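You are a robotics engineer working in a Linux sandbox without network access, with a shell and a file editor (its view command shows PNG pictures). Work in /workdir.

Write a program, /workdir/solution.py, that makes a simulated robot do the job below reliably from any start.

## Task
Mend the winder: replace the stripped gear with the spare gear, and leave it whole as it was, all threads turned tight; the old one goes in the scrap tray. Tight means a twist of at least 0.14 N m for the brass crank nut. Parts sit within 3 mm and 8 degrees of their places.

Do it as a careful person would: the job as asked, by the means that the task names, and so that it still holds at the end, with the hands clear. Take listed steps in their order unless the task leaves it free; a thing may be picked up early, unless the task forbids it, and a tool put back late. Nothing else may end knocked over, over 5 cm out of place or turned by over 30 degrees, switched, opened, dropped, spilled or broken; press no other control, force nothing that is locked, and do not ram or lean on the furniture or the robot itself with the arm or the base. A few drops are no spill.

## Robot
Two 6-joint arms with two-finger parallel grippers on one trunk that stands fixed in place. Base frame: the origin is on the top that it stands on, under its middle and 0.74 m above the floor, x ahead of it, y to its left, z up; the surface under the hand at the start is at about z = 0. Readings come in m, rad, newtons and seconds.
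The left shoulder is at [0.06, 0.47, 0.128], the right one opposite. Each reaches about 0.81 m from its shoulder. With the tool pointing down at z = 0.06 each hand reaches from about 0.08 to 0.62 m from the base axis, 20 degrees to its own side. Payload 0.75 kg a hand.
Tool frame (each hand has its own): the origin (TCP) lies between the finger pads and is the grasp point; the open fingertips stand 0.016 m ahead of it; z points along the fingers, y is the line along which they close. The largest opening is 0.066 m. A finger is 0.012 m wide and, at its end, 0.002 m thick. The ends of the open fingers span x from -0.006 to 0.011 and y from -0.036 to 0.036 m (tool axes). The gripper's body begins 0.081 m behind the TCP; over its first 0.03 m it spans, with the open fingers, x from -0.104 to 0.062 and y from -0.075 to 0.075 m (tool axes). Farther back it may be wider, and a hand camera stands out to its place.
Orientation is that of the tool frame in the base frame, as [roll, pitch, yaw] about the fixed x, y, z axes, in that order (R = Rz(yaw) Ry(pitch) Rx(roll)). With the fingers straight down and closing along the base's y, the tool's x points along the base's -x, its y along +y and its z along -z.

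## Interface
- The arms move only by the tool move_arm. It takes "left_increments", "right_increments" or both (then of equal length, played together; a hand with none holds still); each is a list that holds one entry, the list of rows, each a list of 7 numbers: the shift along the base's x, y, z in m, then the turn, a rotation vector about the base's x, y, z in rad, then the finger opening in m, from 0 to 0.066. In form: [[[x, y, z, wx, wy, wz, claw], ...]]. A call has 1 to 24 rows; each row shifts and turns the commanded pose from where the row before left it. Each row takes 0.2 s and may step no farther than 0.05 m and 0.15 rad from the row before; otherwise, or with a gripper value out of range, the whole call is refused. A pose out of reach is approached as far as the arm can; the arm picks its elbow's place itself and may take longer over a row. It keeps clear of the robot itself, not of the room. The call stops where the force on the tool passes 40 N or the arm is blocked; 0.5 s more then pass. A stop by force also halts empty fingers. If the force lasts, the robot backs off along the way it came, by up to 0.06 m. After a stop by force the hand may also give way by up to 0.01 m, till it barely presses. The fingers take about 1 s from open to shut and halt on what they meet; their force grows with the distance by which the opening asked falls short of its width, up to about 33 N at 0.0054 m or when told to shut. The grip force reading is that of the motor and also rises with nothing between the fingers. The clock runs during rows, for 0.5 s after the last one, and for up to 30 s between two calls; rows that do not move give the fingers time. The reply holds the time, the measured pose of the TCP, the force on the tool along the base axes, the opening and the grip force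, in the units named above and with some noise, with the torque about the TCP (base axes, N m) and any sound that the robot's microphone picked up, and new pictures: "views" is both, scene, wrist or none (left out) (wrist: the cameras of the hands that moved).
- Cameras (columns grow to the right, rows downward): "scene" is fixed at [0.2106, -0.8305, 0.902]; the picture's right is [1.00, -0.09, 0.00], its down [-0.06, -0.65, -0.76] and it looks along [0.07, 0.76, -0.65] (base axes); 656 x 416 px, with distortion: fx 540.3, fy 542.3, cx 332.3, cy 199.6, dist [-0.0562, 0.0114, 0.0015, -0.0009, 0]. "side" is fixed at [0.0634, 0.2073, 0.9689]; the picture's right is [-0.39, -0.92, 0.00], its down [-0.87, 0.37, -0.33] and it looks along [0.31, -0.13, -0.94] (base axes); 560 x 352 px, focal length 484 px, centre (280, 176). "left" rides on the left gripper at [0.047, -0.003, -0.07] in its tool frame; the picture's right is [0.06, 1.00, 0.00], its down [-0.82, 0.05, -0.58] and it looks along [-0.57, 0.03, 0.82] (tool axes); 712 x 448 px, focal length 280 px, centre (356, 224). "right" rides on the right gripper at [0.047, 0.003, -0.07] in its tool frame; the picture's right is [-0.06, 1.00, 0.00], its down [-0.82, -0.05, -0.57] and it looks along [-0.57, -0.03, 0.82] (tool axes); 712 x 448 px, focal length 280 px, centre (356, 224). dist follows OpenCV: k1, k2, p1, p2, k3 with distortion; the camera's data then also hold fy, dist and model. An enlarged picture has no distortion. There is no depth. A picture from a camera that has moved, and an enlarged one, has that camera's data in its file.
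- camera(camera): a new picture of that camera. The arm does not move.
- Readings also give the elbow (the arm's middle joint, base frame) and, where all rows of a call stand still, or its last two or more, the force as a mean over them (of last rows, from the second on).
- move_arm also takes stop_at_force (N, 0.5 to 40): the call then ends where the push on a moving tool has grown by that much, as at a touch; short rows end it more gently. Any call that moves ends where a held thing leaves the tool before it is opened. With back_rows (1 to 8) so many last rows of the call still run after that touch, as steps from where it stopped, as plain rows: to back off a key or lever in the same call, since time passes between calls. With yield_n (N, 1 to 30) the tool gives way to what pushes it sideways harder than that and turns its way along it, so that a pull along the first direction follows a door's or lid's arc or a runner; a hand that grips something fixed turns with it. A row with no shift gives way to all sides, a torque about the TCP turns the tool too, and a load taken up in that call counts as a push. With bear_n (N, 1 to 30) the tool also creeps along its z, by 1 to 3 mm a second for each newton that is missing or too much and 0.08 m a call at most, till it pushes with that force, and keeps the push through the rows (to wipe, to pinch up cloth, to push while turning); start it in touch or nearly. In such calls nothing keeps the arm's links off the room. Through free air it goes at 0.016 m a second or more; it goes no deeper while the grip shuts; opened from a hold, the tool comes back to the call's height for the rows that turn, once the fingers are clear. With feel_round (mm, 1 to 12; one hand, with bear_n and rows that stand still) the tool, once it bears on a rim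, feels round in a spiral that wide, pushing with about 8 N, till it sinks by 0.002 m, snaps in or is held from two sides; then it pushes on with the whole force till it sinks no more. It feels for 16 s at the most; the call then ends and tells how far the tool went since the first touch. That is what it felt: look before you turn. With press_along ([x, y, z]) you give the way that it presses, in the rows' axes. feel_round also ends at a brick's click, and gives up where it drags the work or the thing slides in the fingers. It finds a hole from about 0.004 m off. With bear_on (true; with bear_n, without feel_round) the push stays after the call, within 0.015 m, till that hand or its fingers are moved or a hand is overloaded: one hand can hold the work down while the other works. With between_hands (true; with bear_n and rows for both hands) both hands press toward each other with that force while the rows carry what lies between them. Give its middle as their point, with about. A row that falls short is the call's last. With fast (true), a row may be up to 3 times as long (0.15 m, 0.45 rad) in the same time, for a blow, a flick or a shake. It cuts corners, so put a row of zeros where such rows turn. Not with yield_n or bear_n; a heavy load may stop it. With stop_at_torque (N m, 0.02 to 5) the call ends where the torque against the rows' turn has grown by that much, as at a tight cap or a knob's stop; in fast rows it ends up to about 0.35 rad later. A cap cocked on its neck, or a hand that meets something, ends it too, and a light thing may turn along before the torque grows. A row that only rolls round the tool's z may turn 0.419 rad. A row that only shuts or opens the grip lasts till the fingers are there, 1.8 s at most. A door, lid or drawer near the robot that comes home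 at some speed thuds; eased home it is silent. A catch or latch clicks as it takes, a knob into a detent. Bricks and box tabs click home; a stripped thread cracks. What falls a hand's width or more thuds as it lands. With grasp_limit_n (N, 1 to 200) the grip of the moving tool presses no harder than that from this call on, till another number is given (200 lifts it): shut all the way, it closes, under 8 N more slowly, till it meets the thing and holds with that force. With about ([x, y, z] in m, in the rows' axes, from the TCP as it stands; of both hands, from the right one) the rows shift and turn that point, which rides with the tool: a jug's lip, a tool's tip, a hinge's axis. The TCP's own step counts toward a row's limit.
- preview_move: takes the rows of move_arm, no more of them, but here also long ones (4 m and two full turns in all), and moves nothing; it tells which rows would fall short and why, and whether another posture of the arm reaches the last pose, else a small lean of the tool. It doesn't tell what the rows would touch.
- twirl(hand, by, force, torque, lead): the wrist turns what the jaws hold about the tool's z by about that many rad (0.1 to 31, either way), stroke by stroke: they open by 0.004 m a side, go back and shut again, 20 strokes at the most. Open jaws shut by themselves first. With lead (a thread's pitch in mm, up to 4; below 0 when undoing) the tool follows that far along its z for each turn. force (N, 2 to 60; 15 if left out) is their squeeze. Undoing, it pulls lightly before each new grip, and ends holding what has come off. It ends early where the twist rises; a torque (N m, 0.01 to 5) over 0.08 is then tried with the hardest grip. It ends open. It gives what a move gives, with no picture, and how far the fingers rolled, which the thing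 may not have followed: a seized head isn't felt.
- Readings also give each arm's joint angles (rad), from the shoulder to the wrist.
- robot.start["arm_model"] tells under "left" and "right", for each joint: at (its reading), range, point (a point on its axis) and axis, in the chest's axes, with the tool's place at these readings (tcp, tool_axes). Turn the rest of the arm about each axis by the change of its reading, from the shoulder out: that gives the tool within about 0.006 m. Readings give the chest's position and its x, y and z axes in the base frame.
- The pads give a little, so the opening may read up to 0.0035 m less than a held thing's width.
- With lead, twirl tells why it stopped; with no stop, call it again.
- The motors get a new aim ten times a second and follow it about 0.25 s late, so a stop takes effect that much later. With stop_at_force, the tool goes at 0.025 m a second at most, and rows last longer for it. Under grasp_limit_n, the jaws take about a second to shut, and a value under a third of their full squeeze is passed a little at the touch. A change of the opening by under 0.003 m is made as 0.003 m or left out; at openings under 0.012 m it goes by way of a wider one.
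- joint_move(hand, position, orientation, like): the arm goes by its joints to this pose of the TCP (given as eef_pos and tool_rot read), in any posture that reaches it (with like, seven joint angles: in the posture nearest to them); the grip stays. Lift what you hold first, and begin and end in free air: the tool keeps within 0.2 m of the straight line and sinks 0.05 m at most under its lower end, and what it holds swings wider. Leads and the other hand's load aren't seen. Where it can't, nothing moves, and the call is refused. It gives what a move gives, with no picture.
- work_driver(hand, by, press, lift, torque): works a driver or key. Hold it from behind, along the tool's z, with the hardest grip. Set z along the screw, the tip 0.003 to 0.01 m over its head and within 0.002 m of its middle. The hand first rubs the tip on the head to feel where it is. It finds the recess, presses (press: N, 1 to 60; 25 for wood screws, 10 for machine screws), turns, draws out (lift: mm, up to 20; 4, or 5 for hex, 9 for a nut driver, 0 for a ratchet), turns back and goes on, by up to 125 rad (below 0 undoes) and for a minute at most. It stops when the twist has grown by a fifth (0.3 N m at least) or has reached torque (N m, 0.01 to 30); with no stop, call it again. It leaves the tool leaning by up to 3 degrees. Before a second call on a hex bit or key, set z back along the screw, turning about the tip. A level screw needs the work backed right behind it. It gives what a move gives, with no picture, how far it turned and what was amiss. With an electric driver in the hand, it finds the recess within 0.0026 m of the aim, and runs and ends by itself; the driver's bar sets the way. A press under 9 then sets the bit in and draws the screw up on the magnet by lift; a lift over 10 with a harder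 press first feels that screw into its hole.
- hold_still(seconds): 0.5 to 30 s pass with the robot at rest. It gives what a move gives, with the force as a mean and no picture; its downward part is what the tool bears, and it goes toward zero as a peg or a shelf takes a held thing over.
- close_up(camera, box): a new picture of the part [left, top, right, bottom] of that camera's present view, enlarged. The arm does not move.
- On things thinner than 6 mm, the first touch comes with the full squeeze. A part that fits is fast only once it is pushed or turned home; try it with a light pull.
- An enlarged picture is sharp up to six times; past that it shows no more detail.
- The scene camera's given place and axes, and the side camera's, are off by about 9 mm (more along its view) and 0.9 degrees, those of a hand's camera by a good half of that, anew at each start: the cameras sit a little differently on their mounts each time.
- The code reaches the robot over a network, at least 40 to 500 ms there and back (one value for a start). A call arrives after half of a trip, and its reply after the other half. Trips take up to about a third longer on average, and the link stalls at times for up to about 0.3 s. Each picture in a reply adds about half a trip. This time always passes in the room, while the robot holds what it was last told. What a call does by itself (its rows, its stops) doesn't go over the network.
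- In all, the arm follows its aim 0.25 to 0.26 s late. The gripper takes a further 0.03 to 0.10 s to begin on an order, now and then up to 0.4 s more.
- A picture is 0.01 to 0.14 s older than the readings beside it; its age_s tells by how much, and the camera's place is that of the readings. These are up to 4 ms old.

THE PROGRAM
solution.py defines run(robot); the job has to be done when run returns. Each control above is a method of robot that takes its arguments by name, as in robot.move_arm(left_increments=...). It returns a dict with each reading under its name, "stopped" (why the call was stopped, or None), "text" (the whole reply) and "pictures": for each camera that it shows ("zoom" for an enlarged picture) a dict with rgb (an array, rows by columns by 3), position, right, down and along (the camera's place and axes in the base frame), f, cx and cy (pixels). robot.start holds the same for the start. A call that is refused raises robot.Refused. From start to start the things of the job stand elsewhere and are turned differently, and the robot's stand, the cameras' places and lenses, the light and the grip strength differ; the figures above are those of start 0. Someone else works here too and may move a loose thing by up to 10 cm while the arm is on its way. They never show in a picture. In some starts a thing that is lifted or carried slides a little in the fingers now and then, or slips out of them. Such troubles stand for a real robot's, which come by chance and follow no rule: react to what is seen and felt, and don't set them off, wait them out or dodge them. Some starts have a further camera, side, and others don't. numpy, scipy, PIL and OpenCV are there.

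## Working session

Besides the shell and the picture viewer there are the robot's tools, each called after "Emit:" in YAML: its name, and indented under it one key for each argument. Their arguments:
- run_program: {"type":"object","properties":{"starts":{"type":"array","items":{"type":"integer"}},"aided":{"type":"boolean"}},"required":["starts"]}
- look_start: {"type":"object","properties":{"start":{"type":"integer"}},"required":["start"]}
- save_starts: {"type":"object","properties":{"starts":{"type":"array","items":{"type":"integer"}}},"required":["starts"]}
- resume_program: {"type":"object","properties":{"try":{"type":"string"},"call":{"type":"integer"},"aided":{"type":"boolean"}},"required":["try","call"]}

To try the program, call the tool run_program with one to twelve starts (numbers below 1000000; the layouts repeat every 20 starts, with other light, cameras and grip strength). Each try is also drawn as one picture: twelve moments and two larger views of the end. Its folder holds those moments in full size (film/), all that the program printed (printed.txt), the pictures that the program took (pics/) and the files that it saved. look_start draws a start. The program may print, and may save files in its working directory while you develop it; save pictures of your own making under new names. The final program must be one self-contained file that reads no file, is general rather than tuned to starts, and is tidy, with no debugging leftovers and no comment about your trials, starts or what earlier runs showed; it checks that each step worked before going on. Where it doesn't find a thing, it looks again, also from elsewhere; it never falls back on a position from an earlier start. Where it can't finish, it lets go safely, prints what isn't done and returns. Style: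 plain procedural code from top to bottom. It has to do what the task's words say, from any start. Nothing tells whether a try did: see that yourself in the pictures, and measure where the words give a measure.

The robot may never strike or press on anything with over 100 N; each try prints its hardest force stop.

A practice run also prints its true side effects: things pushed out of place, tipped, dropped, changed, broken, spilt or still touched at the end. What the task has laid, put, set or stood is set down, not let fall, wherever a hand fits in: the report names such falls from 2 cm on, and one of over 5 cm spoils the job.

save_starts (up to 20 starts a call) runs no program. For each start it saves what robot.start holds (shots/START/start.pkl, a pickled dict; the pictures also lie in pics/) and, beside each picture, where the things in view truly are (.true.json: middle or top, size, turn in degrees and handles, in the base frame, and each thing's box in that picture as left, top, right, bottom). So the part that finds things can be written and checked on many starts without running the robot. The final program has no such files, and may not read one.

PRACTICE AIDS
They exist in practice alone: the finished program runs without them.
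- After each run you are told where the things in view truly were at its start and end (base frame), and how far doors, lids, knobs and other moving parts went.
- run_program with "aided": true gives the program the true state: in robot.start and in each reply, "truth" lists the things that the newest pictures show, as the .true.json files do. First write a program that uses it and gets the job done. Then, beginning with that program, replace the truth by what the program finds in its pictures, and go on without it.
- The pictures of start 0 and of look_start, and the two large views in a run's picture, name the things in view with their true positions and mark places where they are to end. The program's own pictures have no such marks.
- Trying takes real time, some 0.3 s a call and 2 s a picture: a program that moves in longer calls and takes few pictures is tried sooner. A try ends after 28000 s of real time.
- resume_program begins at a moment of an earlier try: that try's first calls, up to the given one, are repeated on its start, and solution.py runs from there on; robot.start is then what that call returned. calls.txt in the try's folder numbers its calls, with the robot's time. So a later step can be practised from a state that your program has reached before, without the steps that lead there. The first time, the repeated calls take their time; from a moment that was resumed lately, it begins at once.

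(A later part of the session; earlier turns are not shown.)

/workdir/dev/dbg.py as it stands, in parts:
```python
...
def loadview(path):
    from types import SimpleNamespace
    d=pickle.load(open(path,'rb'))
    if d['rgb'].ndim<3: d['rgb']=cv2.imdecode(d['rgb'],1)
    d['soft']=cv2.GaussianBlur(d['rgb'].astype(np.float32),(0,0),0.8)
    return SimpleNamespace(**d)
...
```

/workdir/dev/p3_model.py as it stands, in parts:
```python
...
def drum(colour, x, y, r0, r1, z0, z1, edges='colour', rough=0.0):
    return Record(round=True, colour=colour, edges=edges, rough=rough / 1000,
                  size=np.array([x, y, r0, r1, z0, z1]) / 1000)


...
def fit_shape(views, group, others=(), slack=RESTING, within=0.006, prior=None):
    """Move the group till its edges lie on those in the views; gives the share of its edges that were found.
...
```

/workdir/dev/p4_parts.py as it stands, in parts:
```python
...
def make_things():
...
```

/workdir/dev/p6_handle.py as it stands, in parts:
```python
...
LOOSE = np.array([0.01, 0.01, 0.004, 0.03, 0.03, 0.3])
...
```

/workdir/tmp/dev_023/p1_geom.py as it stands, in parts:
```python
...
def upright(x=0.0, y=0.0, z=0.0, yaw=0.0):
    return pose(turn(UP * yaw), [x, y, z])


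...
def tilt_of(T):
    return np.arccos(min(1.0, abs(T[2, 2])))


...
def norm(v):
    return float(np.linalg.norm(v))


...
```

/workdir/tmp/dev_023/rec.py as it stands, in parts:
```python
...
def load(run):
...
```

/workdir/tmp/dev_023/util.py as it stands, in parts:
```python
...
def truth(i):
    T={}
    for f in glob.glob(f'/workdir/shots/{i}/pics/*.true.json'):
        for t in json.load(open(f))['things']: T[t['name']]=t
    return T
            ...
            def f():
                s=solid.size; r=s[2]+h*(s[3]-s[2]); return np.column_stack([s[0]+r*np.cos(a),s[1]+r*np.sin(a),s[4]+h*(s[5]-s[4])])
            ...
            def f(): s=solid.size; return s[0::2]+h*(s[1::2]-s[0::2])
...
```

```bash
cd /workdir/dev; cat > g3.py <<'EOF'
from p7_job import *
from util import *; from dbg import *
import re
S=[]
for d in sorted(glob.glob('../runs/02[35]_*')):
    run=d[8:]; cnt=0; last=None
    for l in open(d+'/out.txt'):
        m=re.match(r'\d+ v(\d+) (?:sight|  free) (stripped|spare) gear ([\d.]+) (?:\w+ )?\[(\S+) (\S+) (\S+)',l)
        if m and float(m.group(3))>0.6 and int(m.group(1))!=last:
            n=last=int(m.group(1)); f=glob.glob(f'{d}/views/{n:03d}_*Z.pkl')
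            if not f: continue
            p=np.array(m.groups()[3:],float)/1000; v=loadview(f[0]); key='old' if m.group(2)=='stripped' else 'spare'
            T0=truth(int(run.split('start')[1])%20)
            z=0.016 if p[2]>0.012 else 0.004 if np.linalg.norm(p[:2]-T0['scrap tray']['centre'][:2])<0.04 else 0.005 if np.linalg.norm(p[:2]-T0['yellow spares tray']['centre'][:2])<0.02 else 0.0
            tag=(run,key,z,'pick' in f[0])
            if sum(s[0]==tag for s in S)<1: S.append((tag,n,p,f[0],glob.glob(f'{d}/views/{n-1:03d}_*.pkl')[0]))
pickle.dump(S,open('../tmp/gs.pkl','wb')); print(len(S))
EOF
python3 g3.py; cat > g4.py <<'EOF'
from p7_job import *
from util import *; from dbg import *
S=pickle.load(open('../tmp/gs.pkl','rb')); D=[(s,loadview(s[4]),loadview(s[3])) for s in S]
def trial(hub,bore,rim,bedge='colour',show=False):
    out={}
    for (tag,n,p,_,_),v0,v in D:
        t=make_things()
        for k,(T,pl) in v.things.items(): getattr(t,k).T=T.copy(); getattr(t,k).place=pl
        g=getattr(t,tag[1]); c=g.solids[0].colour
        g.solids=[drum(c,0,0,rim,rim,0,10,rough=1.5),drum(c,0,0,8.6,8.6,10,15.95,edges=None)]+([drum(c,0,0,hub,hub,15.95,16,edges='any')] if hub else [])+[drum('shade',0,0,bore,bore,16,16.05,bedge)]
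        oth=[t.base,t.large,t.pinion] if tag[2]>0.01 else []
        g.T=upright(p[0]+0.001,p[1]-0.001,tag[2]+0.002); s=fit_shape([v0,v],[g],oth,LOOSE)
        out.setdefault((tag[1],tag[2]>0.01,tag[3]),[]).append(((g.T[2,3]-tag[2])*1e3,s,np.degrees(tilt_of(g.T))))
    print(hub,bore,rim,bedge)
    for k,a in sorted(out.items()):
        a=np.array(a); print('  ',k,len(a),'dz %.1f +- %.1f [%.1f %.1f] share %.2f min %.2f tilt %.1f'%(a[:,0].mean(),a[:,0].std(),a[:,0].min(),a[:,0].max(),a[:,1].mean(),a[:,1].min(),a[:,2].max()))
trial(0,4.3,21.0); trial(8.6,4.3,21.0)
EOF
time python3 g4.py
```

```text
Traceback (most recent call last):
  File "/workdir/dev/g3.py", line 14, in <module>
    z=0.016 if p[2]>0.012 else 0.004 if np.linalg.norm(p[:2]-T0['scrap tray']['centre'][:2])<0.04 else 0.005 if np.linalg.norm(p[:2]-T0['yellow spares tray']['centre'][:2])<0.02 else 0.0
                                                             ~~^^^^^^^^^^^^^^
KeyError: 'scrap tray'
Traceback (most recent call last):
  File "/workdir/dev/g4.py", line 3, in <module>
    S=pickle.load(open('../tmp/gs.pkl','rb')); D=[(s,loadview(s[4]),loadview(s[3])) for s in S]
                                                              ~^^^
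IndexError: tuple index out of range

real	0m0.295s
user	0m0.457s
sys	0m0.040s
```

```bash
cd /workdir && wc -l dev/p*.py && ls runs | tail -30
```

```text
  326 dev/p1_geom.py
  294 dev/p2_arm.py
  220 dev/p3_model.py
  138 dev/p3_old.py
   58 dev/p4_parts.py
  159 dev/p5_room.py
  361 dev/p6_handle.py
  189 dev/p7_job.py
 1745 total
009_start14
010_start14
011_start14
011_start7
012_start14
013_start14
014_start14
015_start14
016_start14
017_start14
018_start14
019_start14
020_start14
021_start14
022_start14
023_start0
023_start14
023_start2
023_start7
024_start1
024_start10
024_start3
025_start11
025_start12
025_start15
025_start4
025_start5
025_start6
025_start8
025_start9
```

```bash
cd /workdir && cat dev/p6_handle.py
```

```text
from p5_room import *
#---8<---

# ---------------------------------------------------------------- finding things

HOVER = 0.045
SEEN = 0.45
NEAR = np.array([0.001, 0.001, 1e-5, 1e-5, 1e-5, 0.005])
LOOSE = np.array([0.01, 0.01, 0.004, 0.03, 0.03, 0.3])
FIXED = np.full(6, 1e-6)
SLIDING = np.array([0.004, 0.0005, 0.004, 0.02, 0.12, 0.03])


def on_winder(shop):
    return [item for item in shop.items if item.place == 'winder']


def in_the_way(shop, arm, but):
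    """The things that may hide these from the hand's camera."""
    return standing(shop, but) + [item for item in [arm.held] if item is not None and all(item is not b for b in but)]


def look_closely(arm, item):
    view = look(arm)
    points = apply(item.T, part_points(item))
    middle = (points.min(0) + points.max(0)) / 2
    size = np.linalg.norm(points - middle, axis=1).max() + 0.008
    return [view] if size > 0.075 else [view, enlarge(arm, view, middle, size)]


def side_of(arm):
    return np.sign(arm.points[1][1])


def nearest_arm(arms, point):
    return min(arms, key=lambda arm: span(arm, fingers_down(point, 0.0)))


def withdraw(shop, arm):
    """Take the hand up and out to its own side."""
    rest = fingers_down([0.25, 0.45 * side_of(arm), 0.25], 0.0)
    if norm(gap(rest, grip_pose(arm))[:3]) > 0.03:
        travel(shop, arm, rest)


def survey(shop, turned=0.0):
    """Views of the whole bench from above, each empty hand taking its own side."""
    views = []
    for arm in [arm for arm in shop.arms if arm.held is None]:
        withdraw(shop, other_arm(shop, arm))
        side = side_of(arm)
        for x, y, heading in ((0.3, 0.42, 0.0), (0.42, 0.2, 0.0), (0.3, 0.1, -0.8), (0.18, 0.14, -0.8)):
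            travel(shop, arm, fingers_down([x, y * side, 0.25], (heading + turned) * side))
            views.append(look(arm))
    return views


def look_around(shop, point):
    """Two views of the place round the point, by the nearest empty hand."""
    arm = nearest_arm([arm for arm in shop.arms if arm.held is None], point)
    withdraw(shop, other_arm(shop, arm))
    shoulder, views = arm.points[1] * [1, 1, 0], []
    outward = point * [1, 1, 0] - shoulder
    for short in (0.13, 0.0):
        radius = np.clip(norm(outward), 0.33, 0.52) - short
        travel(shop, arm, fingers_down(shoulder + radius * unit(outward) + 0.23 * UP, np.arctan2(outward[1], outward[0])))
        views.append(look(arm))
    return views


def levels_of(item):
    """The heights at which a thing can stand: on the mat, in a tray, on the winder or on its seat."""
    return {0.0, 0.005, 0.016, 0.026, 0.036, item.seat[2, 3]} if hasattr(item, 'seat') else {0.0}


def fit_resting(views, group, others, within=0.006):
    """Fit the group to the views; it is taken to stand upright on a known level unless that is plainly wrong."""
    lead = group[0]
    share = fit_shape(views, group, others, LOOSE, within)
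    level = min(levels_of(lead), key=lambda z: abs(z - lead.T[2, 3]))
    note('  free', lead.name, round(share, 2), mm(lead.T))  #DEV
    if abs(level - lead.T[2, 3]) < 0.003 and tilt_of(lead.T) < 0.07:
        shift_group(group, upright(*lead.T[:2, 3], level, yaw_of(lead.T)))
        share = fit_shape(views, group, others, RESTING, 0.002)
    return share


def look_for(shop, lead):
    """Find a thing that is not where it was: near that place first, then all over the bench."""
    group = on_winder(shop) if lead is shop.base else [lead]
    others, was = standing(shop, group), lead.T.copy()
    views = look_around(shop, was[:3, 3])
    for attempt, (middle, radius) in enumerate([(was[:2, 3], 0.14)] + [((0.3, 0.0), 0.5)] * 2):
        views += survey(shop, 0.5 * attempt - 0.5) if attempt else []
        fits = []
        for z in levels_of(lead):
            shift_group(group, upright(*was[:2, 3], z, yaw_of(was)))
            find_shape(views, group, others, middle, radius)
            fits.append((fit_resting(views, group, others), lead.T))
        note('look_for', lead.name, radius, mm(was), [(round(s, 2), mm(T)) for s, T in fits])  #DEV
        share, T = max(fits, key=lambda fit: fit[0])
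        shift_group(group, T)
        if share > SEEN:
            if hasattr(lead, 'seat'):
                lead.place = 'winder' if norm(gap(T, seat_of(shop, lead))[:3]) < 0.008 else 'bench'
            return
    shift_group(group, was)
    raise Failed(f'the {lead.name} cannot be found')


def sight(shop, arm, group, views, slack=None, within=0.006):
    """Measure where the group stands; where it is not seen there, it has to be looked for."""
    lead, was, others = group[0], group[0].T.copy(), in_the_way(shop, arm, group)
    share = fit_resting(views, group, others, within) if slack is None else fit_shape(views, group, others, slack, within)
    note('sight', lead.name, round(share, 2), views[0].exact, mm(lead.T), 'd', mm(gap(lead.T, was)))  #DEV
    if share < SEEN:
        shift_group(group, was)
        shop.lost = lead
        raise Mishap(f'the {lead.name} is not where it was')


def sight_part(shop, arm, item):
    views = look_closely(arm, item)
    if item.place == 'winder':
        sight(shop, arm, on_winder(shop), views[:1], RESTING)
    on_thread = item is shop.nut and item.place == 'winder'
    sight(shop, arm, [item], views, LOOSE * [1, 1, 1, 0.01, 0.01, 0.01] if on_thread else None)


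# ---------------------------------------------------------------- taking and putting

def seat_of(shop, item):
    """The part's pose on the winder; the cone and the crank take the turn of their square shanks."""
    carrier = {'cone': shop.pinion, 'crank': shop.large}.get(item.name, shop.base)
    return upright(*(shop.base.T @ item.seat)[:3, 3], yaw_of(carrier.T))


def grasp_of(item, heading, ahead=0.0015):
    """The grip pose in the part's frame, the part lying this far from the last joint's axis toward the pads' middle."""
    return fingers_down(item.grasp + apply(upright(yaw=heading), [ahead, 0, 0]), heading)


def best_heading(shop, arm, item):
    """The heading that suits the part where it lies and, if it fits in one turn only, on its seat."""
    room, grasps = room_around(shop, [item]), np.array([grasp_of(item, heading) for heading in item.headings])
    places = [item.T, seat_of(shop, item)] if item.symmetry > np.pi else [item.T]
    return item.headings[np.argmin(sum(awkwardness(arm, room, T @ grasps, item.opening) for T in places))]


def approach(shop, arm, item, grasp):
    """Bring the open fingers round the part, measuring from above where it is."""
    withdraw(shop, other_arm(shop, arm))
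    arm.claw = item.opening
    for _ in range(3):
        travel(shop, arm, raised(item.T @ grasp, HOVER))
        sight_part(shop, arm, item)
        if norm(gap(item.T @ grasp, grip_pose(arm))[:2]) < 0.012:
            break
    move(arm, raised(item.T @ grasp, HOVER - 0.012), 0.01, dwell=0, relax=False, learn=False)
    move(arm, raised(item.T @ grasp, 0.001), 0.008)
    settle(arm, item.T @ grasp)


def cover_is_lifted(shop, arm):
    """Whether the cover has come up with a part that should have slid off its shank."""
    cover, was = shop.cover, shop.cover.T
    share = fit_shape([look(arm)], [cover], in_the_way(shop, arm, [cover]), LOOSE, 0.008)
    change, cover.T = gap(cover.T, was), was
    note('cover lifted?', round(share, 2), mm(change))  #DEV
    return share < 0.35 or change[2] > 0.004 or norm(change[3:5]) > 0.06


def pick_up(shop, arm, item):
    """Take the part that lies between the open fingers, and lift it straight off what it sits on."""
    set_fingers(arm, 0.0)
    note('width', item.name, round(arm.opening * 1e3, 1))  #DEV
    if abs(arm.opening - item.width) > 0.003:
        raise Mishap(f'the fingers have missed the {item.name}')
    views, stood = look_closely(arm, item), item.T
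    share = fit_resting(views, [item], standing(shop, [item]), 0.004)
    note('in fingers', item.name, round(share, 2), mm(gap(item.T, stood)))  #DEV
    if share > SEEN:
        stood = item.T
    mounted, start = item.place == 'winder', grip_pose(arm)
    arm.held, arm.hold, item.place = item, inv(views[0].T @ arm.grip) @ stood, 'hand'
    note('hold', item.name, mm(arm.hold))  #DEV
    move(arm, raised(start, 0.02 + mounted * item.entries[0]), 0.005)
    note('lifted', item.name, mm(gap(grip_pose(arm), start)), round(arm.opening * 1e3, 1))  #DEV
    if mounted and shop.cover.place == 'winder' and cover_is_lifted(shop, arm):
        move(arm, start, 0.004, learn=False)
        dip(arm)
        let_go(arm, 'winder', stood)
        raise Mishap(f'the {item.name} has stuck')


def check_hold(shop, arm):
    """Look at the part in the hand, and follow it if it has slid."""
    item = arm.held
    item.T = grip_pose(arm) @ arm.hold
    views = look_closely(arm, item)
    grip, was = views[0].T @ arm.grip, item.T.copy()
    spread = np.kron(np.eye(2), grip[:3, :3]) * SLIDING
    spread[:3, 3:] = np.cross(spread[3:, 3:].T, was[:3, 3] - grip[:3, 3]).T
    unmoved = fit_shape(views, [item], standing(shop), FIXED)
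    share = fit_shape(views, [item], standing(shop), spread @ spread.T, 0.006 if unmoved > SEEN else 0.01)
    note('check_hold', item.name, round(unmoved, 2), round(share, 2), views[0].exact, mm(gap(inv(grip) @ item.T, arm.hold)))  #DEV
    if share > max(SEEN, unmoved + 0.1):
        arm.hold = inv(grip) @ item.T
    item.T = grip @ arm.hold
    return views


def height_over(arm, goal):
    return (grip_pose(arm) @ arm.hold)[2, 3] - goal[2, 3]


def press_down(arm, angle=0.022):
    for _ in range(5):
        if not dip(arm, angle):
            return


def let_go(arm, place, spot):
    item, arm.held = arm.held, None
    item.T, item.place = spot, place
    set_fingers(arm, item.opening)
    move(arm, raised(grip_pose(arm), HOVER), 0.008)


def set_down(shop, arm, spot):
    """Lower the held part to the spot till it stands, and let go."""
    item = arm.held
    travel(shop, arm, raised(spot, 0.02) @ inv(arm.hold))
    check_hold(shop, arm)
    move(arm, over(arm, spot @ inv(arm.hold), 0.004), 0.005)
    note('set_down', item.name, mm(spot), round(height_over(arm, spot) * 1e3, 1))  #DEV
    press_down(arm)
    note(' stands', round(height_over(arm, spot) * 1e3, 1))  #DEV
    stands = grip_pose(arm) @ arm.hold
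    let_go(arm, 'bench', upright(*stands[:2, 3], spot[2, 3], yaw_of(stands)))


def park(shop, arm, item):
    set_down(shop, arm, free_spot(shop, arm, item, arm.hold))
    shop.reserved.pop(item.name, None)


def pass_on(shop, arm, item):
    set_down(shop, arm, free_spot(shop, arm, item, arm.hold, other_arm(shop, arm)))


def easiest_turn(shop, arm, spot):
    """Of the turns in which the held part fits the spot, the one that suits the arm best."""
    spots = [spot @ upright(yaw=yaw) for yaw in np.arange(0, 6.2, arm.held.symmetry)]
    return spots[easiest(arm, room_around(shop), [T @ inv(arm.hold) for T in spots], arm.held.opening)]


def put_in_scrap(shop, arm, item):
    withdraw(shop, other_arm(shop, arm))
    spot = easiest_turn(shop, arm, raised(shop.scrap.T, 0.004))
    travel(shop, arm, raised(spot, 0.07) @ inv(arm.hold))
    sight(shop, arm, [shop.scrap], [look(arm)], RESTING, 0.012)
    set_down(shop, arm, pose(spot[:3, :3], shop.scrap.T[:3, 3] + 0.004 * UP))
    sight_part(shop, arm, item)
    if norm(gap(item.T, shop.scrap.T)[:2]) > 0.025:
        raise Mishap('the stripped gear is not in the scrap tray')


def lower_onto(arm, seat):
    """Lower the held part over each pin or shank in turn and press it down; tells whether nothing was in its way."""
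    for height in arm.held.entries:
        start = over(arm, raised(seat, height) @ inv(arm.hold), 0.003)
        move(arm, raised(start, 0.001), 0.006)
        settle(arm, start, 0.0005, 0.008)
        note(' entry', mm(inv(seat) @ grip_pose(arm) @ arm.hold))  #DEV
        going = True
        while height_over(arm, seat) > max(height - 0.004, 0.0018):
            if not going:
                note(' blocked', mm(inv(seat) @ grip_pose(arm) @ arm.hold))  #DEV
                return False
            going = dip(arm)
        note(' in', mm(inv(seat) @ grip_pose(arm) @ arm.hold))  #DEV
    if height_over(arm, seat) > 0.004:
        move(arm, over(arm, seat @ inv(arm.hold), 0.002), 0.003, learn=False)
        note(' down', mm(inv(seat) @ grip_pose(arm) @ arm.hold))  #DEV
    press_down(arm, 0.028)
    note(' pressed', mm(inv(seat) @ grip_pose(arm) @ arm.hold))  #DEV
    return True


def fit_on(shop, arm, item):
    """Put the held part on its seat, trying a little to each side where it does not go on."""
    withdraw(shop, other_arm(shop, arm))
    turned = inv(seat_of(shop, item)) @ easiest_turn(shop, arm, seat_of(shop, item))
    above = upright(z=item.entries[0] + 0.02)
    lookout = upright(0.11, 0, 0.09) if item is shop.cover else above
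    square = item is shop.cone or item is shop.crank
    for x, y, yaw in ((0, 0, 0), (0, 0, 0), (1, 0, 1), (-1, 0, -1), (0, 1, 2), (0, -1, -2), (0, 0, 3), (0, 0, -3), (0, 0, 4)):
        travel(shop, arm, seat_of(shop, item) @ turned @ lookout @ inv(arm.hold))
        sight(shop, arm, on_winder(shop), check_hold(shop, arm)[:1], NEAR)
        seat = seat_of(shop, item) @ turned @ (upright(yaw=0.18 * yaw) if square else upright(0.001 * x, 0.001 * y))
        if lookout is not above:
            travel(shop, arm, seat @ above @ inv(arm.hold))
            check_hold(shop, arm)
        if lower_onto(arm, seat):
            check_hold(shop, arm)
            note('seated?', item.name, mm(inv(seat) @ item.T))  #DEV
            if item.T[2, 3] - seat[2, 3] < 0.003:
                break
        move(arm, seat @ above @ inv(arm.hold), 0.004)
    else:
        raise Failed(f'the {item.name} does not go on')
    let_go(arm, 'winder', seat)
    sight_part(shop, arm, item)
    miss = gap(item.T, seat_of(shop, item))
    note('after', item.name, mm(miss))  #DEV
    if norm(miss[:3]) > 0.0028 or tilt_of(item.T) > 0.07:
        raise Mishap(f'the {item.name} is not on its seat')


def back_off(shop, arm):
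    """Open a hand that holds nothing, and take it up out of the way."""
    item = arm.held
    if item is not None and arm.opening < item.width - 0.005:
        item.T, item.place, arm.held, shop.lost = grip_pose(arm) @ arm.hold, None, None, item
    if grip_pose(arm)[2, 3] < 0.16:
        if arm.held is None:
            set_fingers(arm, max(arm.claw, arm.opening + 0.012))
        move(arm, raised(grip_pose(arm), HOVER), 0.008)


def recover(shop):
    for arm in shop.arms:
        back_off(shop, arm)
    if shop.lost is not None:
        look_for(shop, shop.lost)
        shop.lost = None


def persist(shop, step, *args):
    """Do a step, and after a mishap do it anew."""
    for attempt in range(7):
        try:
            if attempt:
                recover(shop)
            return step(shop, *args)
        except Mishap as mishap:
            print(f'{mishap}; trying again')
            note('MISHAP', mishap)  #DEV
    raise Failed('it has gone wrong too often')


def carry(shop, arm, item, put):
    """Fetch the part and put it away with this hand; the other hand passes it over where it lies out of reach."""
    if arm.held is None:
        helper, point = other_arm(shop, arm), apply(item.T, item.grasp)
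        if helper.held is item or not reaches(arm, point) and nearest_arm(shop.arms, point) is helper:
            persist(shop, carry, helper, item, pass_on)
        approach(shop, arm, item, grasp_of(item, best_heading(shop, arm, item)))
        pick_up(shop, arm, item)
    put(shop, arm, item)
```

```bash
cd /workdir && cat dev/p1_geom.py dev/p4_parts.py
```

```text
import itertools
from types import SimpleNamespace as Record

import cv2
import numpy as np
from scipy.ndimage import map_coordinates
from scipy.spatial.transform import Rotation


class Failed(Exception):
    """A step that cannot be completed."""


class Mishap(Exception):
    """A step that went wrong and can be tried again."""


# ---------------------------------------------------------------- geometry

UP = np.array([0.0, 0.0, 1.0])


def turn(rotvec):
    return Rotation.from_rotvec(rotvec).as_matrix()


def pose(rot, pos):
    T = np.eye(4)
    T[:3, :3], T[:3, 3] = rot, pos
    return T


def upright(x=0.0, y=0.0, z=0.0, yaw=0.0):
    return pose(turn(UP * yaw), [x, y, z])


def inv(T):
    return pose(T[:3, :3].T, -T[:3, :3].T @ T[:3, 3])


def apply(T, points):
    return np.asarray(points) @ T[:3, :3].T + T[:3, 3]


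def apply_each(poses, points):
    return np.einsum('nab,mb->nma', poses[:, :3, :3], points) + poses[:, None, :3, 3]


def gap(A, B):
    """The shift and the turn that take pose B to pose A."""
    return np.r_[A[:3, 3] - B[:3, 3], Rotation.from_matrix(A[:3, :3] @ B[:3, :3].T).as_rotvec()]


def moved(T, step):
    return pose(turn(step[3:]) @ T[:3, :3], T[:3, 3] + step[:3])


def raised(T, dz):
    return pose(T[:3, :3], T[:3, 3] + UP * dz)


def yaw_of(T):
    return np.arctan2(T[1, 0], T[0, 0])


def tilt_of(T):
    return np.arccos(min(1.0, abs(T[2, 2])))


def wrap(angle, period=2 * np.pi):
    return (angle + period / 2) % period - period / 2


def norm(v):
    return float(np.linalg.norm(v))


def unit(v):
    return v / np.maximum(np.linalg.norm(v, axis=-1, keepdims=True), 1e-12)


def fingers_down(point, heading, lean=0.0):
    """A hand pose with the fingers down and the hand's camera looking toward the heading."""
    return pose(Rotation.from_euler('xyz', [np.pi, lean, np.pi + heading]).as_matrix(), point)


def heading_of(hand_pose):
    return np.arctan2(-hand_pose[..., 0, 1], hand_pose[..., 1, 1])


# ---------------------------------------------------------------- pictures

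def given_pose(picture):
    u, _, vt = np.linalg.svd(np.column_stack([picture[k] for k in ('right', 'down', 'along')]))
    return pose(u @ vt, picture['position'])


def make_view(picture, T, opening=None, grip=None):
    """A picture without distortion, with its camera's pose and, for a hand camera, the fingers' pose in it."""
    rgb, f = np.asarray(picture['rgb']), picture['f']
    centre = np.array([picture['cx'], picture['cy']]) - 0.5
    if picture.get('dist') is not None:
        lens = np.array([[f, 0, centre[0]], [0, picture.get('fy', f), centre[1]], [0, 0, 1]])
        ideal = np.array([[f, 0, centre[0]], [0, f, centre[1]], [0, 0, 1]])
        rgb = cv2.undistort(rgb, lens, np.asarray(picture['dist'], float), None, ideal)
    return Record(rgb=rgb, soft=cv2.GaussianBlur(rgb.astype(np.float32), (0, 0), 0.8), f=f, centre=centre,
                  T=T, opening=opening, grip=grip, exact=False)


def project(view, points):
    c = apply(inv(view.T), points)
    return view.centre + view.f * c[..., :2] / np.maximum(c[..., 2:], 1e-3)


def rays(view, pixels):
    """Directions, in the camera's frame, of the rays through these pixels."""
    pixels = np.atleast_2d(pixels)
    return np.column_stack([(pixels - view.centre) / view.f, np.ones(len(pixels))])


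def on_level(view, pixels, z):
    d = rays(view, pixels) @ view.T[:3, :3].T
    return view.T[:3, 3] + d * ((z - view.T[2, 3]) / np.minimum(d[:, 2], -1e-3))[:, None]


def sample(image, pixels):
    flat = pixels.reshape(-1, 2)
    values = [map_coordinates(image[..., c], [flat[:, 1], flat[:, 0]], order=1, mode='nearest') for c in range(3)]
    return np.stack(values, -1).reshape(pixels.shape[:-1] + (3,))


def inside(view, pixels, margin=0):
    h, w = view.rgb.shape[:2]
    return np.all((pixels >= margin) & (pixels <= np.array([w, h]) - 1 - margin), axis=-1)


# ---------------------------------------------------------------- the camera's true pose, from the mat's grid

GRID = 0.05


def is_mat(colours):
    r, g, b = colours[..., 0], colours[..., 1], colours[..., 2]
    return (g > 1.08 * r + 2) & (g > 1.05 * b) & (g > 45)


def grid_marks(view):
    """Rays to points on the mat's thin lines, and the lines' directions in the picture."""
    mat = is_mat(cv2.GaussianBlur(view.soft, (0, 0), 1.3)).astype(np.uint8)
    mat = cv2.erode(mat, np.ones((9, 9), np.uint8), borderValue=0) > 0
    if mat.sum() < 2000:
        return np.zeros((0, 3)), np.zeros((0, 3))
    grey = cv2.GaussianBlur(np.log(view.soft @ np.float32([0.45, 0.35, 0.2]) + 10), (0, 0), 1.15)
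    gy, gx = np.gradient(grey)
    gxy, gxx = np.gradient(gx)
    gyy = np.gradient(gy, axis=0)
    angle = 0.5 * np.arctan2(-2 * cv2.GaussianBlur(gxy, (0, 0), 2), cv2.GaussianBlur(gyy - gxx, (0, 0), 2))
    nx, ny = np.cos(angle), np.sin(angle)
    bend = -(gxx * nx * nx + 2 * gxy * nx * ny + gyy * ny * ny)
    off = (gx * nx + gy * ny) / np.maximum(bend, 1e-9)
    keep = mat & (bend > max(4.5 * np.median(np.abs(bend[mat])), 0.0015))
    keep &= (np.abs(off * nx) < 0.55) & (np.abs(off * ny) < 0.55)
    _, label, stats, _ = cv2.connectedComponentsWithStats(keep.astype(np.uint8))
    keep &= (stats[:, cv2.CC_STAT_AREA] >= 8)[label]
    y, x = np.nonzero(keep)
    nx, ny, off = nx[keep], ny[keep], off[keep]
    return rays(view, np.column_stack([x + off * nx, y + off * ny])), np.column_stack([-ny, nx, 0 * nx])


def marks_on_mat(T, marks, along):
    """Where the marks lie on the mat, the axis (0 or 1) on which each one's line is fixed, and which are usable."""
    d, t = marks @ T[:3, :3].T, along @ T[:3, :3].T
    fall = np.minimum(d[:, 2], -0.25)
    points = T[:3, 3] - d * (T[2, 3] / fall)[:, None]
    t = np.abs(unit(t - d * (t[:, 2] / fall)[:, None]))
    return points, (t[:, 0] > t[:, 1]).astype(int), (d[:, 2] < -0.25) & (t[:, :2].min(1) < 0.3)


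def grid_search(guess, marks, along, phase):
    """A rough camera pose: the turn from the lines' directions, height and place from their spacing."""
    rot, planes, rows = guess[:3, :3], unit(np.cross(marks, along)), np.arange(len(marks))
    for scale in (0.12, 0.08, 0.05, 0.04, 0.03, 0.03):
        normals = planes @ rot.T
        axis = np.argmin(np.abs(normals[:, :2]), 1)
        miss, J = normals[rows, axis], np.cross(normals, np.eye(3)[axis])
        weight = 1 / (1 + (miss / scale) ** 2) ** 2
        rot = turn(-np.linalg.solve(J.T @ (J * weight[:, None]) + np.eye(3), J.T @ (weight * miss))) @ rot
    few = slice(None, None, max(1, len(marks) // 500))
    heights = guess[2, 3] + np.arange(-0.03, 0.031, 0.002)
    best, found = -1, guess
    for a in np.radians([-2, -1, 0, 1, 2]):
        for b in np.radians([-2, -1, 0, 1, 2]):
            trial = turn([a, b, 0]) @ rot
            points, axis, ok = marks_on_mat(pose(trial, UP), marks[few], along[few])
            ok &= np.hypot(points[:, 0], points[:, 1]) < 1.6
            waves = np.array([np.exp(2j * np.pi / GRID * np.outer(heights, points[ok & (axis == k), k])).sum(1)
                              for k in (0, 1)])
            i = np.argmax(np.abs(waves).sum(0))
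            if np.abs(waves[:, i]).sum() > best:
                best = np.abs(waves[:, i]).sum()
                xy = phase - np.angle(waves[:, i]) * GRID / (2 * np.pi)
                found = pose(trial, [*(guess[:2, 3] + wrap(xy - guess[:2, 3], GRID)), heights[i]])
    return found


def grid_fit(view, T, marks, along, phase):
    """The camera pose that lays the marks on the grid, the weight of that fit and the share of marks that fit."""
    rows = np.arange(len(marks))
    for scale in (4, 3, 2, 1.5, 1, 0.7, 0.7, 0.5):
        points, axis, ok = marks_on_mat(T, marks, along)
        points[rows, axis] -= wrap(points[rows, axis] - phase[axis], GRID)
        line, d = np.eye(3)[1 - axis], marks @ T[:3, :3].T
        normals = np.cross(points - T[:3, 3], line)
        pixels = view.f / np.linalg.norm((normals @ T[:3, :3])[:, :2], axis=1)
        miss = pixels * np.sum(normals * d, 1)
        J = pixels[:, None] * np.column_stack([np.cross(d, line), np.cross(d, normals)])
        weight = ok / (1 + (miss / scale) ** 2) ** 2
        info = J.T @ (J * weight[:, None]) + np.diag([1e4] * 3 + [1e3] * 3)
        T = moved(T, -np.linalg.solve(info, J.T @ (weight * miss)))
    return T, info, np.mean(ok & (np.abs(miss) < 1))


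def grid_pose(view, phase):
    """The camera's true pose near view.T and its covariance, or None where too little of the grid shows."""
    marks, along = grid_marks(view)
    if len(marks) < 150:
        return None
    T, info, share = grid_fit(view, view.T, marks, along, phase)
    if share < 0.7:
        other = grid_fit(view, grid_search(view.T, marks, along, phase), marks, along, phase)
        if other[2] > share + 0.05:
            T, info, share = other
    T[:2, 3] = view.T[:2, 3] + wrap(T[:2, 3] - view.T[:2, 3], GRID)
    return (T, 2.0 * np.linalg.inv(info)) if share > 0.5 else None


# ---------------------------------------------------------------- the fingers in a hand camera's picture
# The grip frame has the tool's axes and lies on the last joint's axis, level with the very ends of the fingers.

FINGER = np.array([[0.0138, 0.0160, -0.03], [0.0083, 0.0015, 0], [0.0083, -0.0001, 0],
                   [-0.0017, -0.0001, 0], [-0.0124, 0.0029, -0.03]])


def finger_outline(opening, side):
    return (FINGER + [0, opening / 2, 0]) * [1, side, 1]


def behind_fingers(view, pixels, margin=2.5):
    hidden = np.zeros(pixels.shape[:-1], bool)
    if view.grip is not None:
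        for side in (-1, 1):
            outline = project(view, apply(view.T @ view.grip, finger_outline(view.opening, side)))
            within = np.ones_like(hidden)
            for a, b in zip(outline[:-1], outline[1:]):
                within &= (pixels - a) @ unit(np.array([b[1] - a[1], a[0] - b[0]])) * side > -margin
            hidden |= within
    return hidden


def peak(response, reach):
    """The offset and height of the highest point in each row, for rows sampled every half pixel."""
    rows = np.arange(len(response))
    i = np.clip(np.argmax(response, 1), 1, response.shape[1] - 2)
    a, b, c = response[rows, i - 1], response[rows, i], response[rows, i + 1]
    offset = (i + np.clip(0.5 * (a - c) / np.minimum(a - 2 * b + c, -1e-6), -1, 1)) / 2 - reach
    return offset, np.where((b >= a) & (b >= c), b, 0)


def slopes(view, pixels, normals, reach):
    """The change of colour along each normal, every half pixel from -reach to reach."""
    steps = np.arange(-2 * reach - 1, 2 * reach + 2) / 2
    profile = sample(view.soft, pixels[:, None] + steps[:, None] * normals[:, None])
    return profile[:, 2:] - profile[:, :-2]


def edge_normals(view, points, tangents):
    pixels = project(view, points)
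    along = unit(project(view, points + 1e-4 * tangents) - pixels)
    return pixels, np.column_stack([-along[:, 1], along[:, 0]])


def edge_rows(view, points, normals, centre):
    """How far each point moves along its normal in the picture, for a shift and a turn about the centre."""
    c = apply(inv(view.T), points)
    push = np.column_stack([normals, -np.sum(normals * c[:, :2], 1) / c[:, 2]]) * (view.f / c[:, 2:])
    push = push @ view.T[:3, :3].T
    return np.column_stack([push, np.cross(points - centre, push)])


def fit_grip(views, nominal):
    """The grip frame in the camera's frame, from the fingers' dark outline, and the share of it that fits."""
    def outline(view):
        points, tangents = [], []
        for side in (-1, 1):
            corners = finger_outline(view.opening, side)
            for a, b, count in zip(corners[:-1], corners[1:], (30, 1, 14, 30)):
                points.append(a + np.outer(np.linspace(0, 1, count + 2)[1:-1], b - a))
                tangents.append(np.tile(unit(b - a) * side, (count, 1)))
        return np.vstack(points), np.vstack(tangents)

    def contrast(grip):
        total = 0
        for view, (points, tangents) in zip(views, outlines):
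            pixels, normals = edge_normals(view, apply(grip, points), tangents @ grip[:3, :3].T)
            light = sample(view.soft, np.stack([pixels + 4 * normals, pixels - 4 * normals])).max(-1)
            total += np.clip(light[0] - light[1], -60, 60).sum()
        return total

    views = [Record(**{**vars(view), 'T': np.eye(4)}) for view in views]
    outlines = [outline(view) for view in views]
    across, deep = np.arange(-0.016, 0.0161, 0.002), np.arange(-0.024, 0.0241, 0.006)
    grip = max((pose(nominal[:3, :3], nominal[:3, 3] + [x, y, z]) for x in across for y in across for z in deep),
               key=contrast)
    firm = np.diag(1 / np.array([0.01] * 3 + [0.01] * 3) ** 2)
    for reach in (10, 10, 6, 4, 3, 3, 2):
        info, pull, fits = firm.copy(), firm @ gap(nominal, grip), []
        for view, (points, tangents) in zip(views, outlines):
            points = apply(grip, points)
            pixels, normals = edge_normals(view, points, tangents @ grip[:3, :3].T)
            offset, strength = peak(slopes(view, pixels, normals, reach).mean(-1), reach)
            weight = (strength > 5) * inside(view, pixels, 2) / (1 + (4 * offset / reach) ** 2) ** 2
            J = edge_rows(view, points, normals, grip[:3, 3])
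            info, pull = info + J.T @ (J * weight[:, None]), pull + J.T @ (weight * offset)
            fits.append((strength > 5) & (np.abs(offset) < 0.8))
        grip = moved(grip, np.linalg.solve(info, pull))
    return grip, np.mean(np.concatenate(fits))
from p3_model import *
#---8<---

# ---------------------------------------------------------------- the winder's parts and the trays
# Each part's frame lies in the middle of its underside; the winder's x runs from the cone toward the crank.
# seat: the part's place on the winder (x, z). grasp: the point taken, in its frame. headings: the hand's turns
# that suit it. symmetry: the turn after which it fits again. opening, width: of the fingers, open and on it.
# entries: heights over its seat where it meets a pin or a shank.

ROUND = np.arange(12) * np.pi / 6


def thing(name, solids, **facts):
    return Record(name=name, solids=solids, T=np.eye(4), place=None, **facts)


def part(name, solids, seat, grasp, headings, symmetry, opening, width, entries):
    return thing(name, solids, seat=upright(seat[0] / 1000, 0, seat[1] / 1000), grasp=np.array(grasp) / 1000,
                 headings=headings, symmetry=symmetry, opening=opening / 1000, width=width / 1000,
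                 entries=np.array(entries) / 1000)


def middle_gear(name, colour):
    solids = [drum(colour, 0, 0, 21.25, 21.25, 0, 10, rough=1.5), drum(colour, 0, 0, 8.6, 8.6, 10, 16, edges=None),
              drum('shade', 0, 0, 4.2, 4.2, 16, 16.05)]
    return part(name, solids, (-7.5, 16), (0, 0, 11.3), ROUND, np.pi / 6, 29, 16.8, [16])


def shafted_gear(name, x, radius, top):
    solids = [drum('black', 0, 0, radius, radius, 0, 10, rough=1.5), drum('black', 0, 0, 10, 10, 10, 35.5),
              block('black', -6.7, 6.7, -6.7, 6.7, 35.5, top)]
    return thing(name, solids, seat=upright(x / 1000, 0, 0.016))


def make_things():
    base = [block('wood', -102.1, 102.1, -55.1, 55.1, 4, 13.4), block('wood', -99, 99, -52, 52, 13.4, 16, edges=None),
            drum('steel', 50, 0, 4, 4, 16, 78, edges='any'), drum('steel', 50, 0, 4, 3, 78, 80, edges='any'),
            drum('steel', -7.5, 0, 3.8, 2, 16, 31.8, edges=None), drum('steel', -92, 45, 2, 2, 16, 90, edges=None),
            drum('steel', -95, 42, 9, 9, 90, 107, edges=None)]
    cover = [block('red', -65.8, 94.2, -43, 43, 0, 20.3), block('red', -5.3, 6.7, -21.5, 21.5, 20.3, 34),
             drum('black', 50, 0, 10.7, 10.7, 20.3, 20.35), drum('black', -43.6, 0, 10.7, 10.7, 20.3, 20.35)]
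    cone = [drum('white', 0, 0, 38, 38, 0.3, 2.5), drum('white', 0, 0, 19.5, 19.5, 2.5, 11),
            drum('white', 0, 0, 19.5, 13.8, 11, 89.2), drum('shade', 0, 0, 9.9, 9.9, 89.2, 89.25)]
    crank = [drum('red', 0, 0, 13.8, 13.8, 0.2, 15.8), block('red', 10, 41, -7.9, 7.9, 0.2, 9.2),
             drum('black', 35, 0, 8.8, 8.8, 14.5, 36.2), drum('black', 35, 0, 5, 5, 9.2, 14.5, edges=None),
             block('black', -7.25, 7.25, -7.25, 7.25, 15.8, 15.85, edges='any')]
    nut = [drum('brass', 0, 0, 14.7, 14.7, 3.9, 14.5, edges=None), drum('brass', 0, 0, 14.7, 14.7, 14.5, 14.6, 'any', 0.4),
           drum('hole', 0, 0, 4.2, 4.2, 14.6, 14.65, edges='any')]
    return Record(
        base=thing('winder', base), large=shafted_gear('large gear', 50, 35.5, 52), pinion=shafted_gear('pinion', -43.6, 15, 50),
        old=middle_gear('stripped gear', 'amber'), spare=middle_gear('spare gear', 'white'),
        cover=part('cover', cover, (0, 16.1), (0.7, 0, 23), [np.pi / 2, -np.pi / 2], 2 * np.pi, 28, 11.1, [35, 18]),
        cone=part('cone', cone, (-43.6, 52.2), (0, 0, 63), ROUND, 2 * np.pi, 50, 29.7, [14]),
        crank=part('crank', crank, (50, 52.3), (0, 0, 6.7), [0.0, np.pi], 2 * np.pi, 40, 25.8, [16]),
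        nut=part('nut', nut, (50, 76.6), (0, 0, 5), ROUND, np.pi / 6, 38, 28.3, [3.4]),
        scrap=thing('scrap tray', [block('black', -64.7, 64.7, -49.3, 49.3, 21.2, 25.2, rough=0.6),
                                   block('black', -62.6, 62.6, -47.1, 47.1, 0, 21.2, rough=0.6)]),
        tray=thing('blue tray', [block('blue', -130, 130, -150, 150, 9.6, 12.2)]))
```

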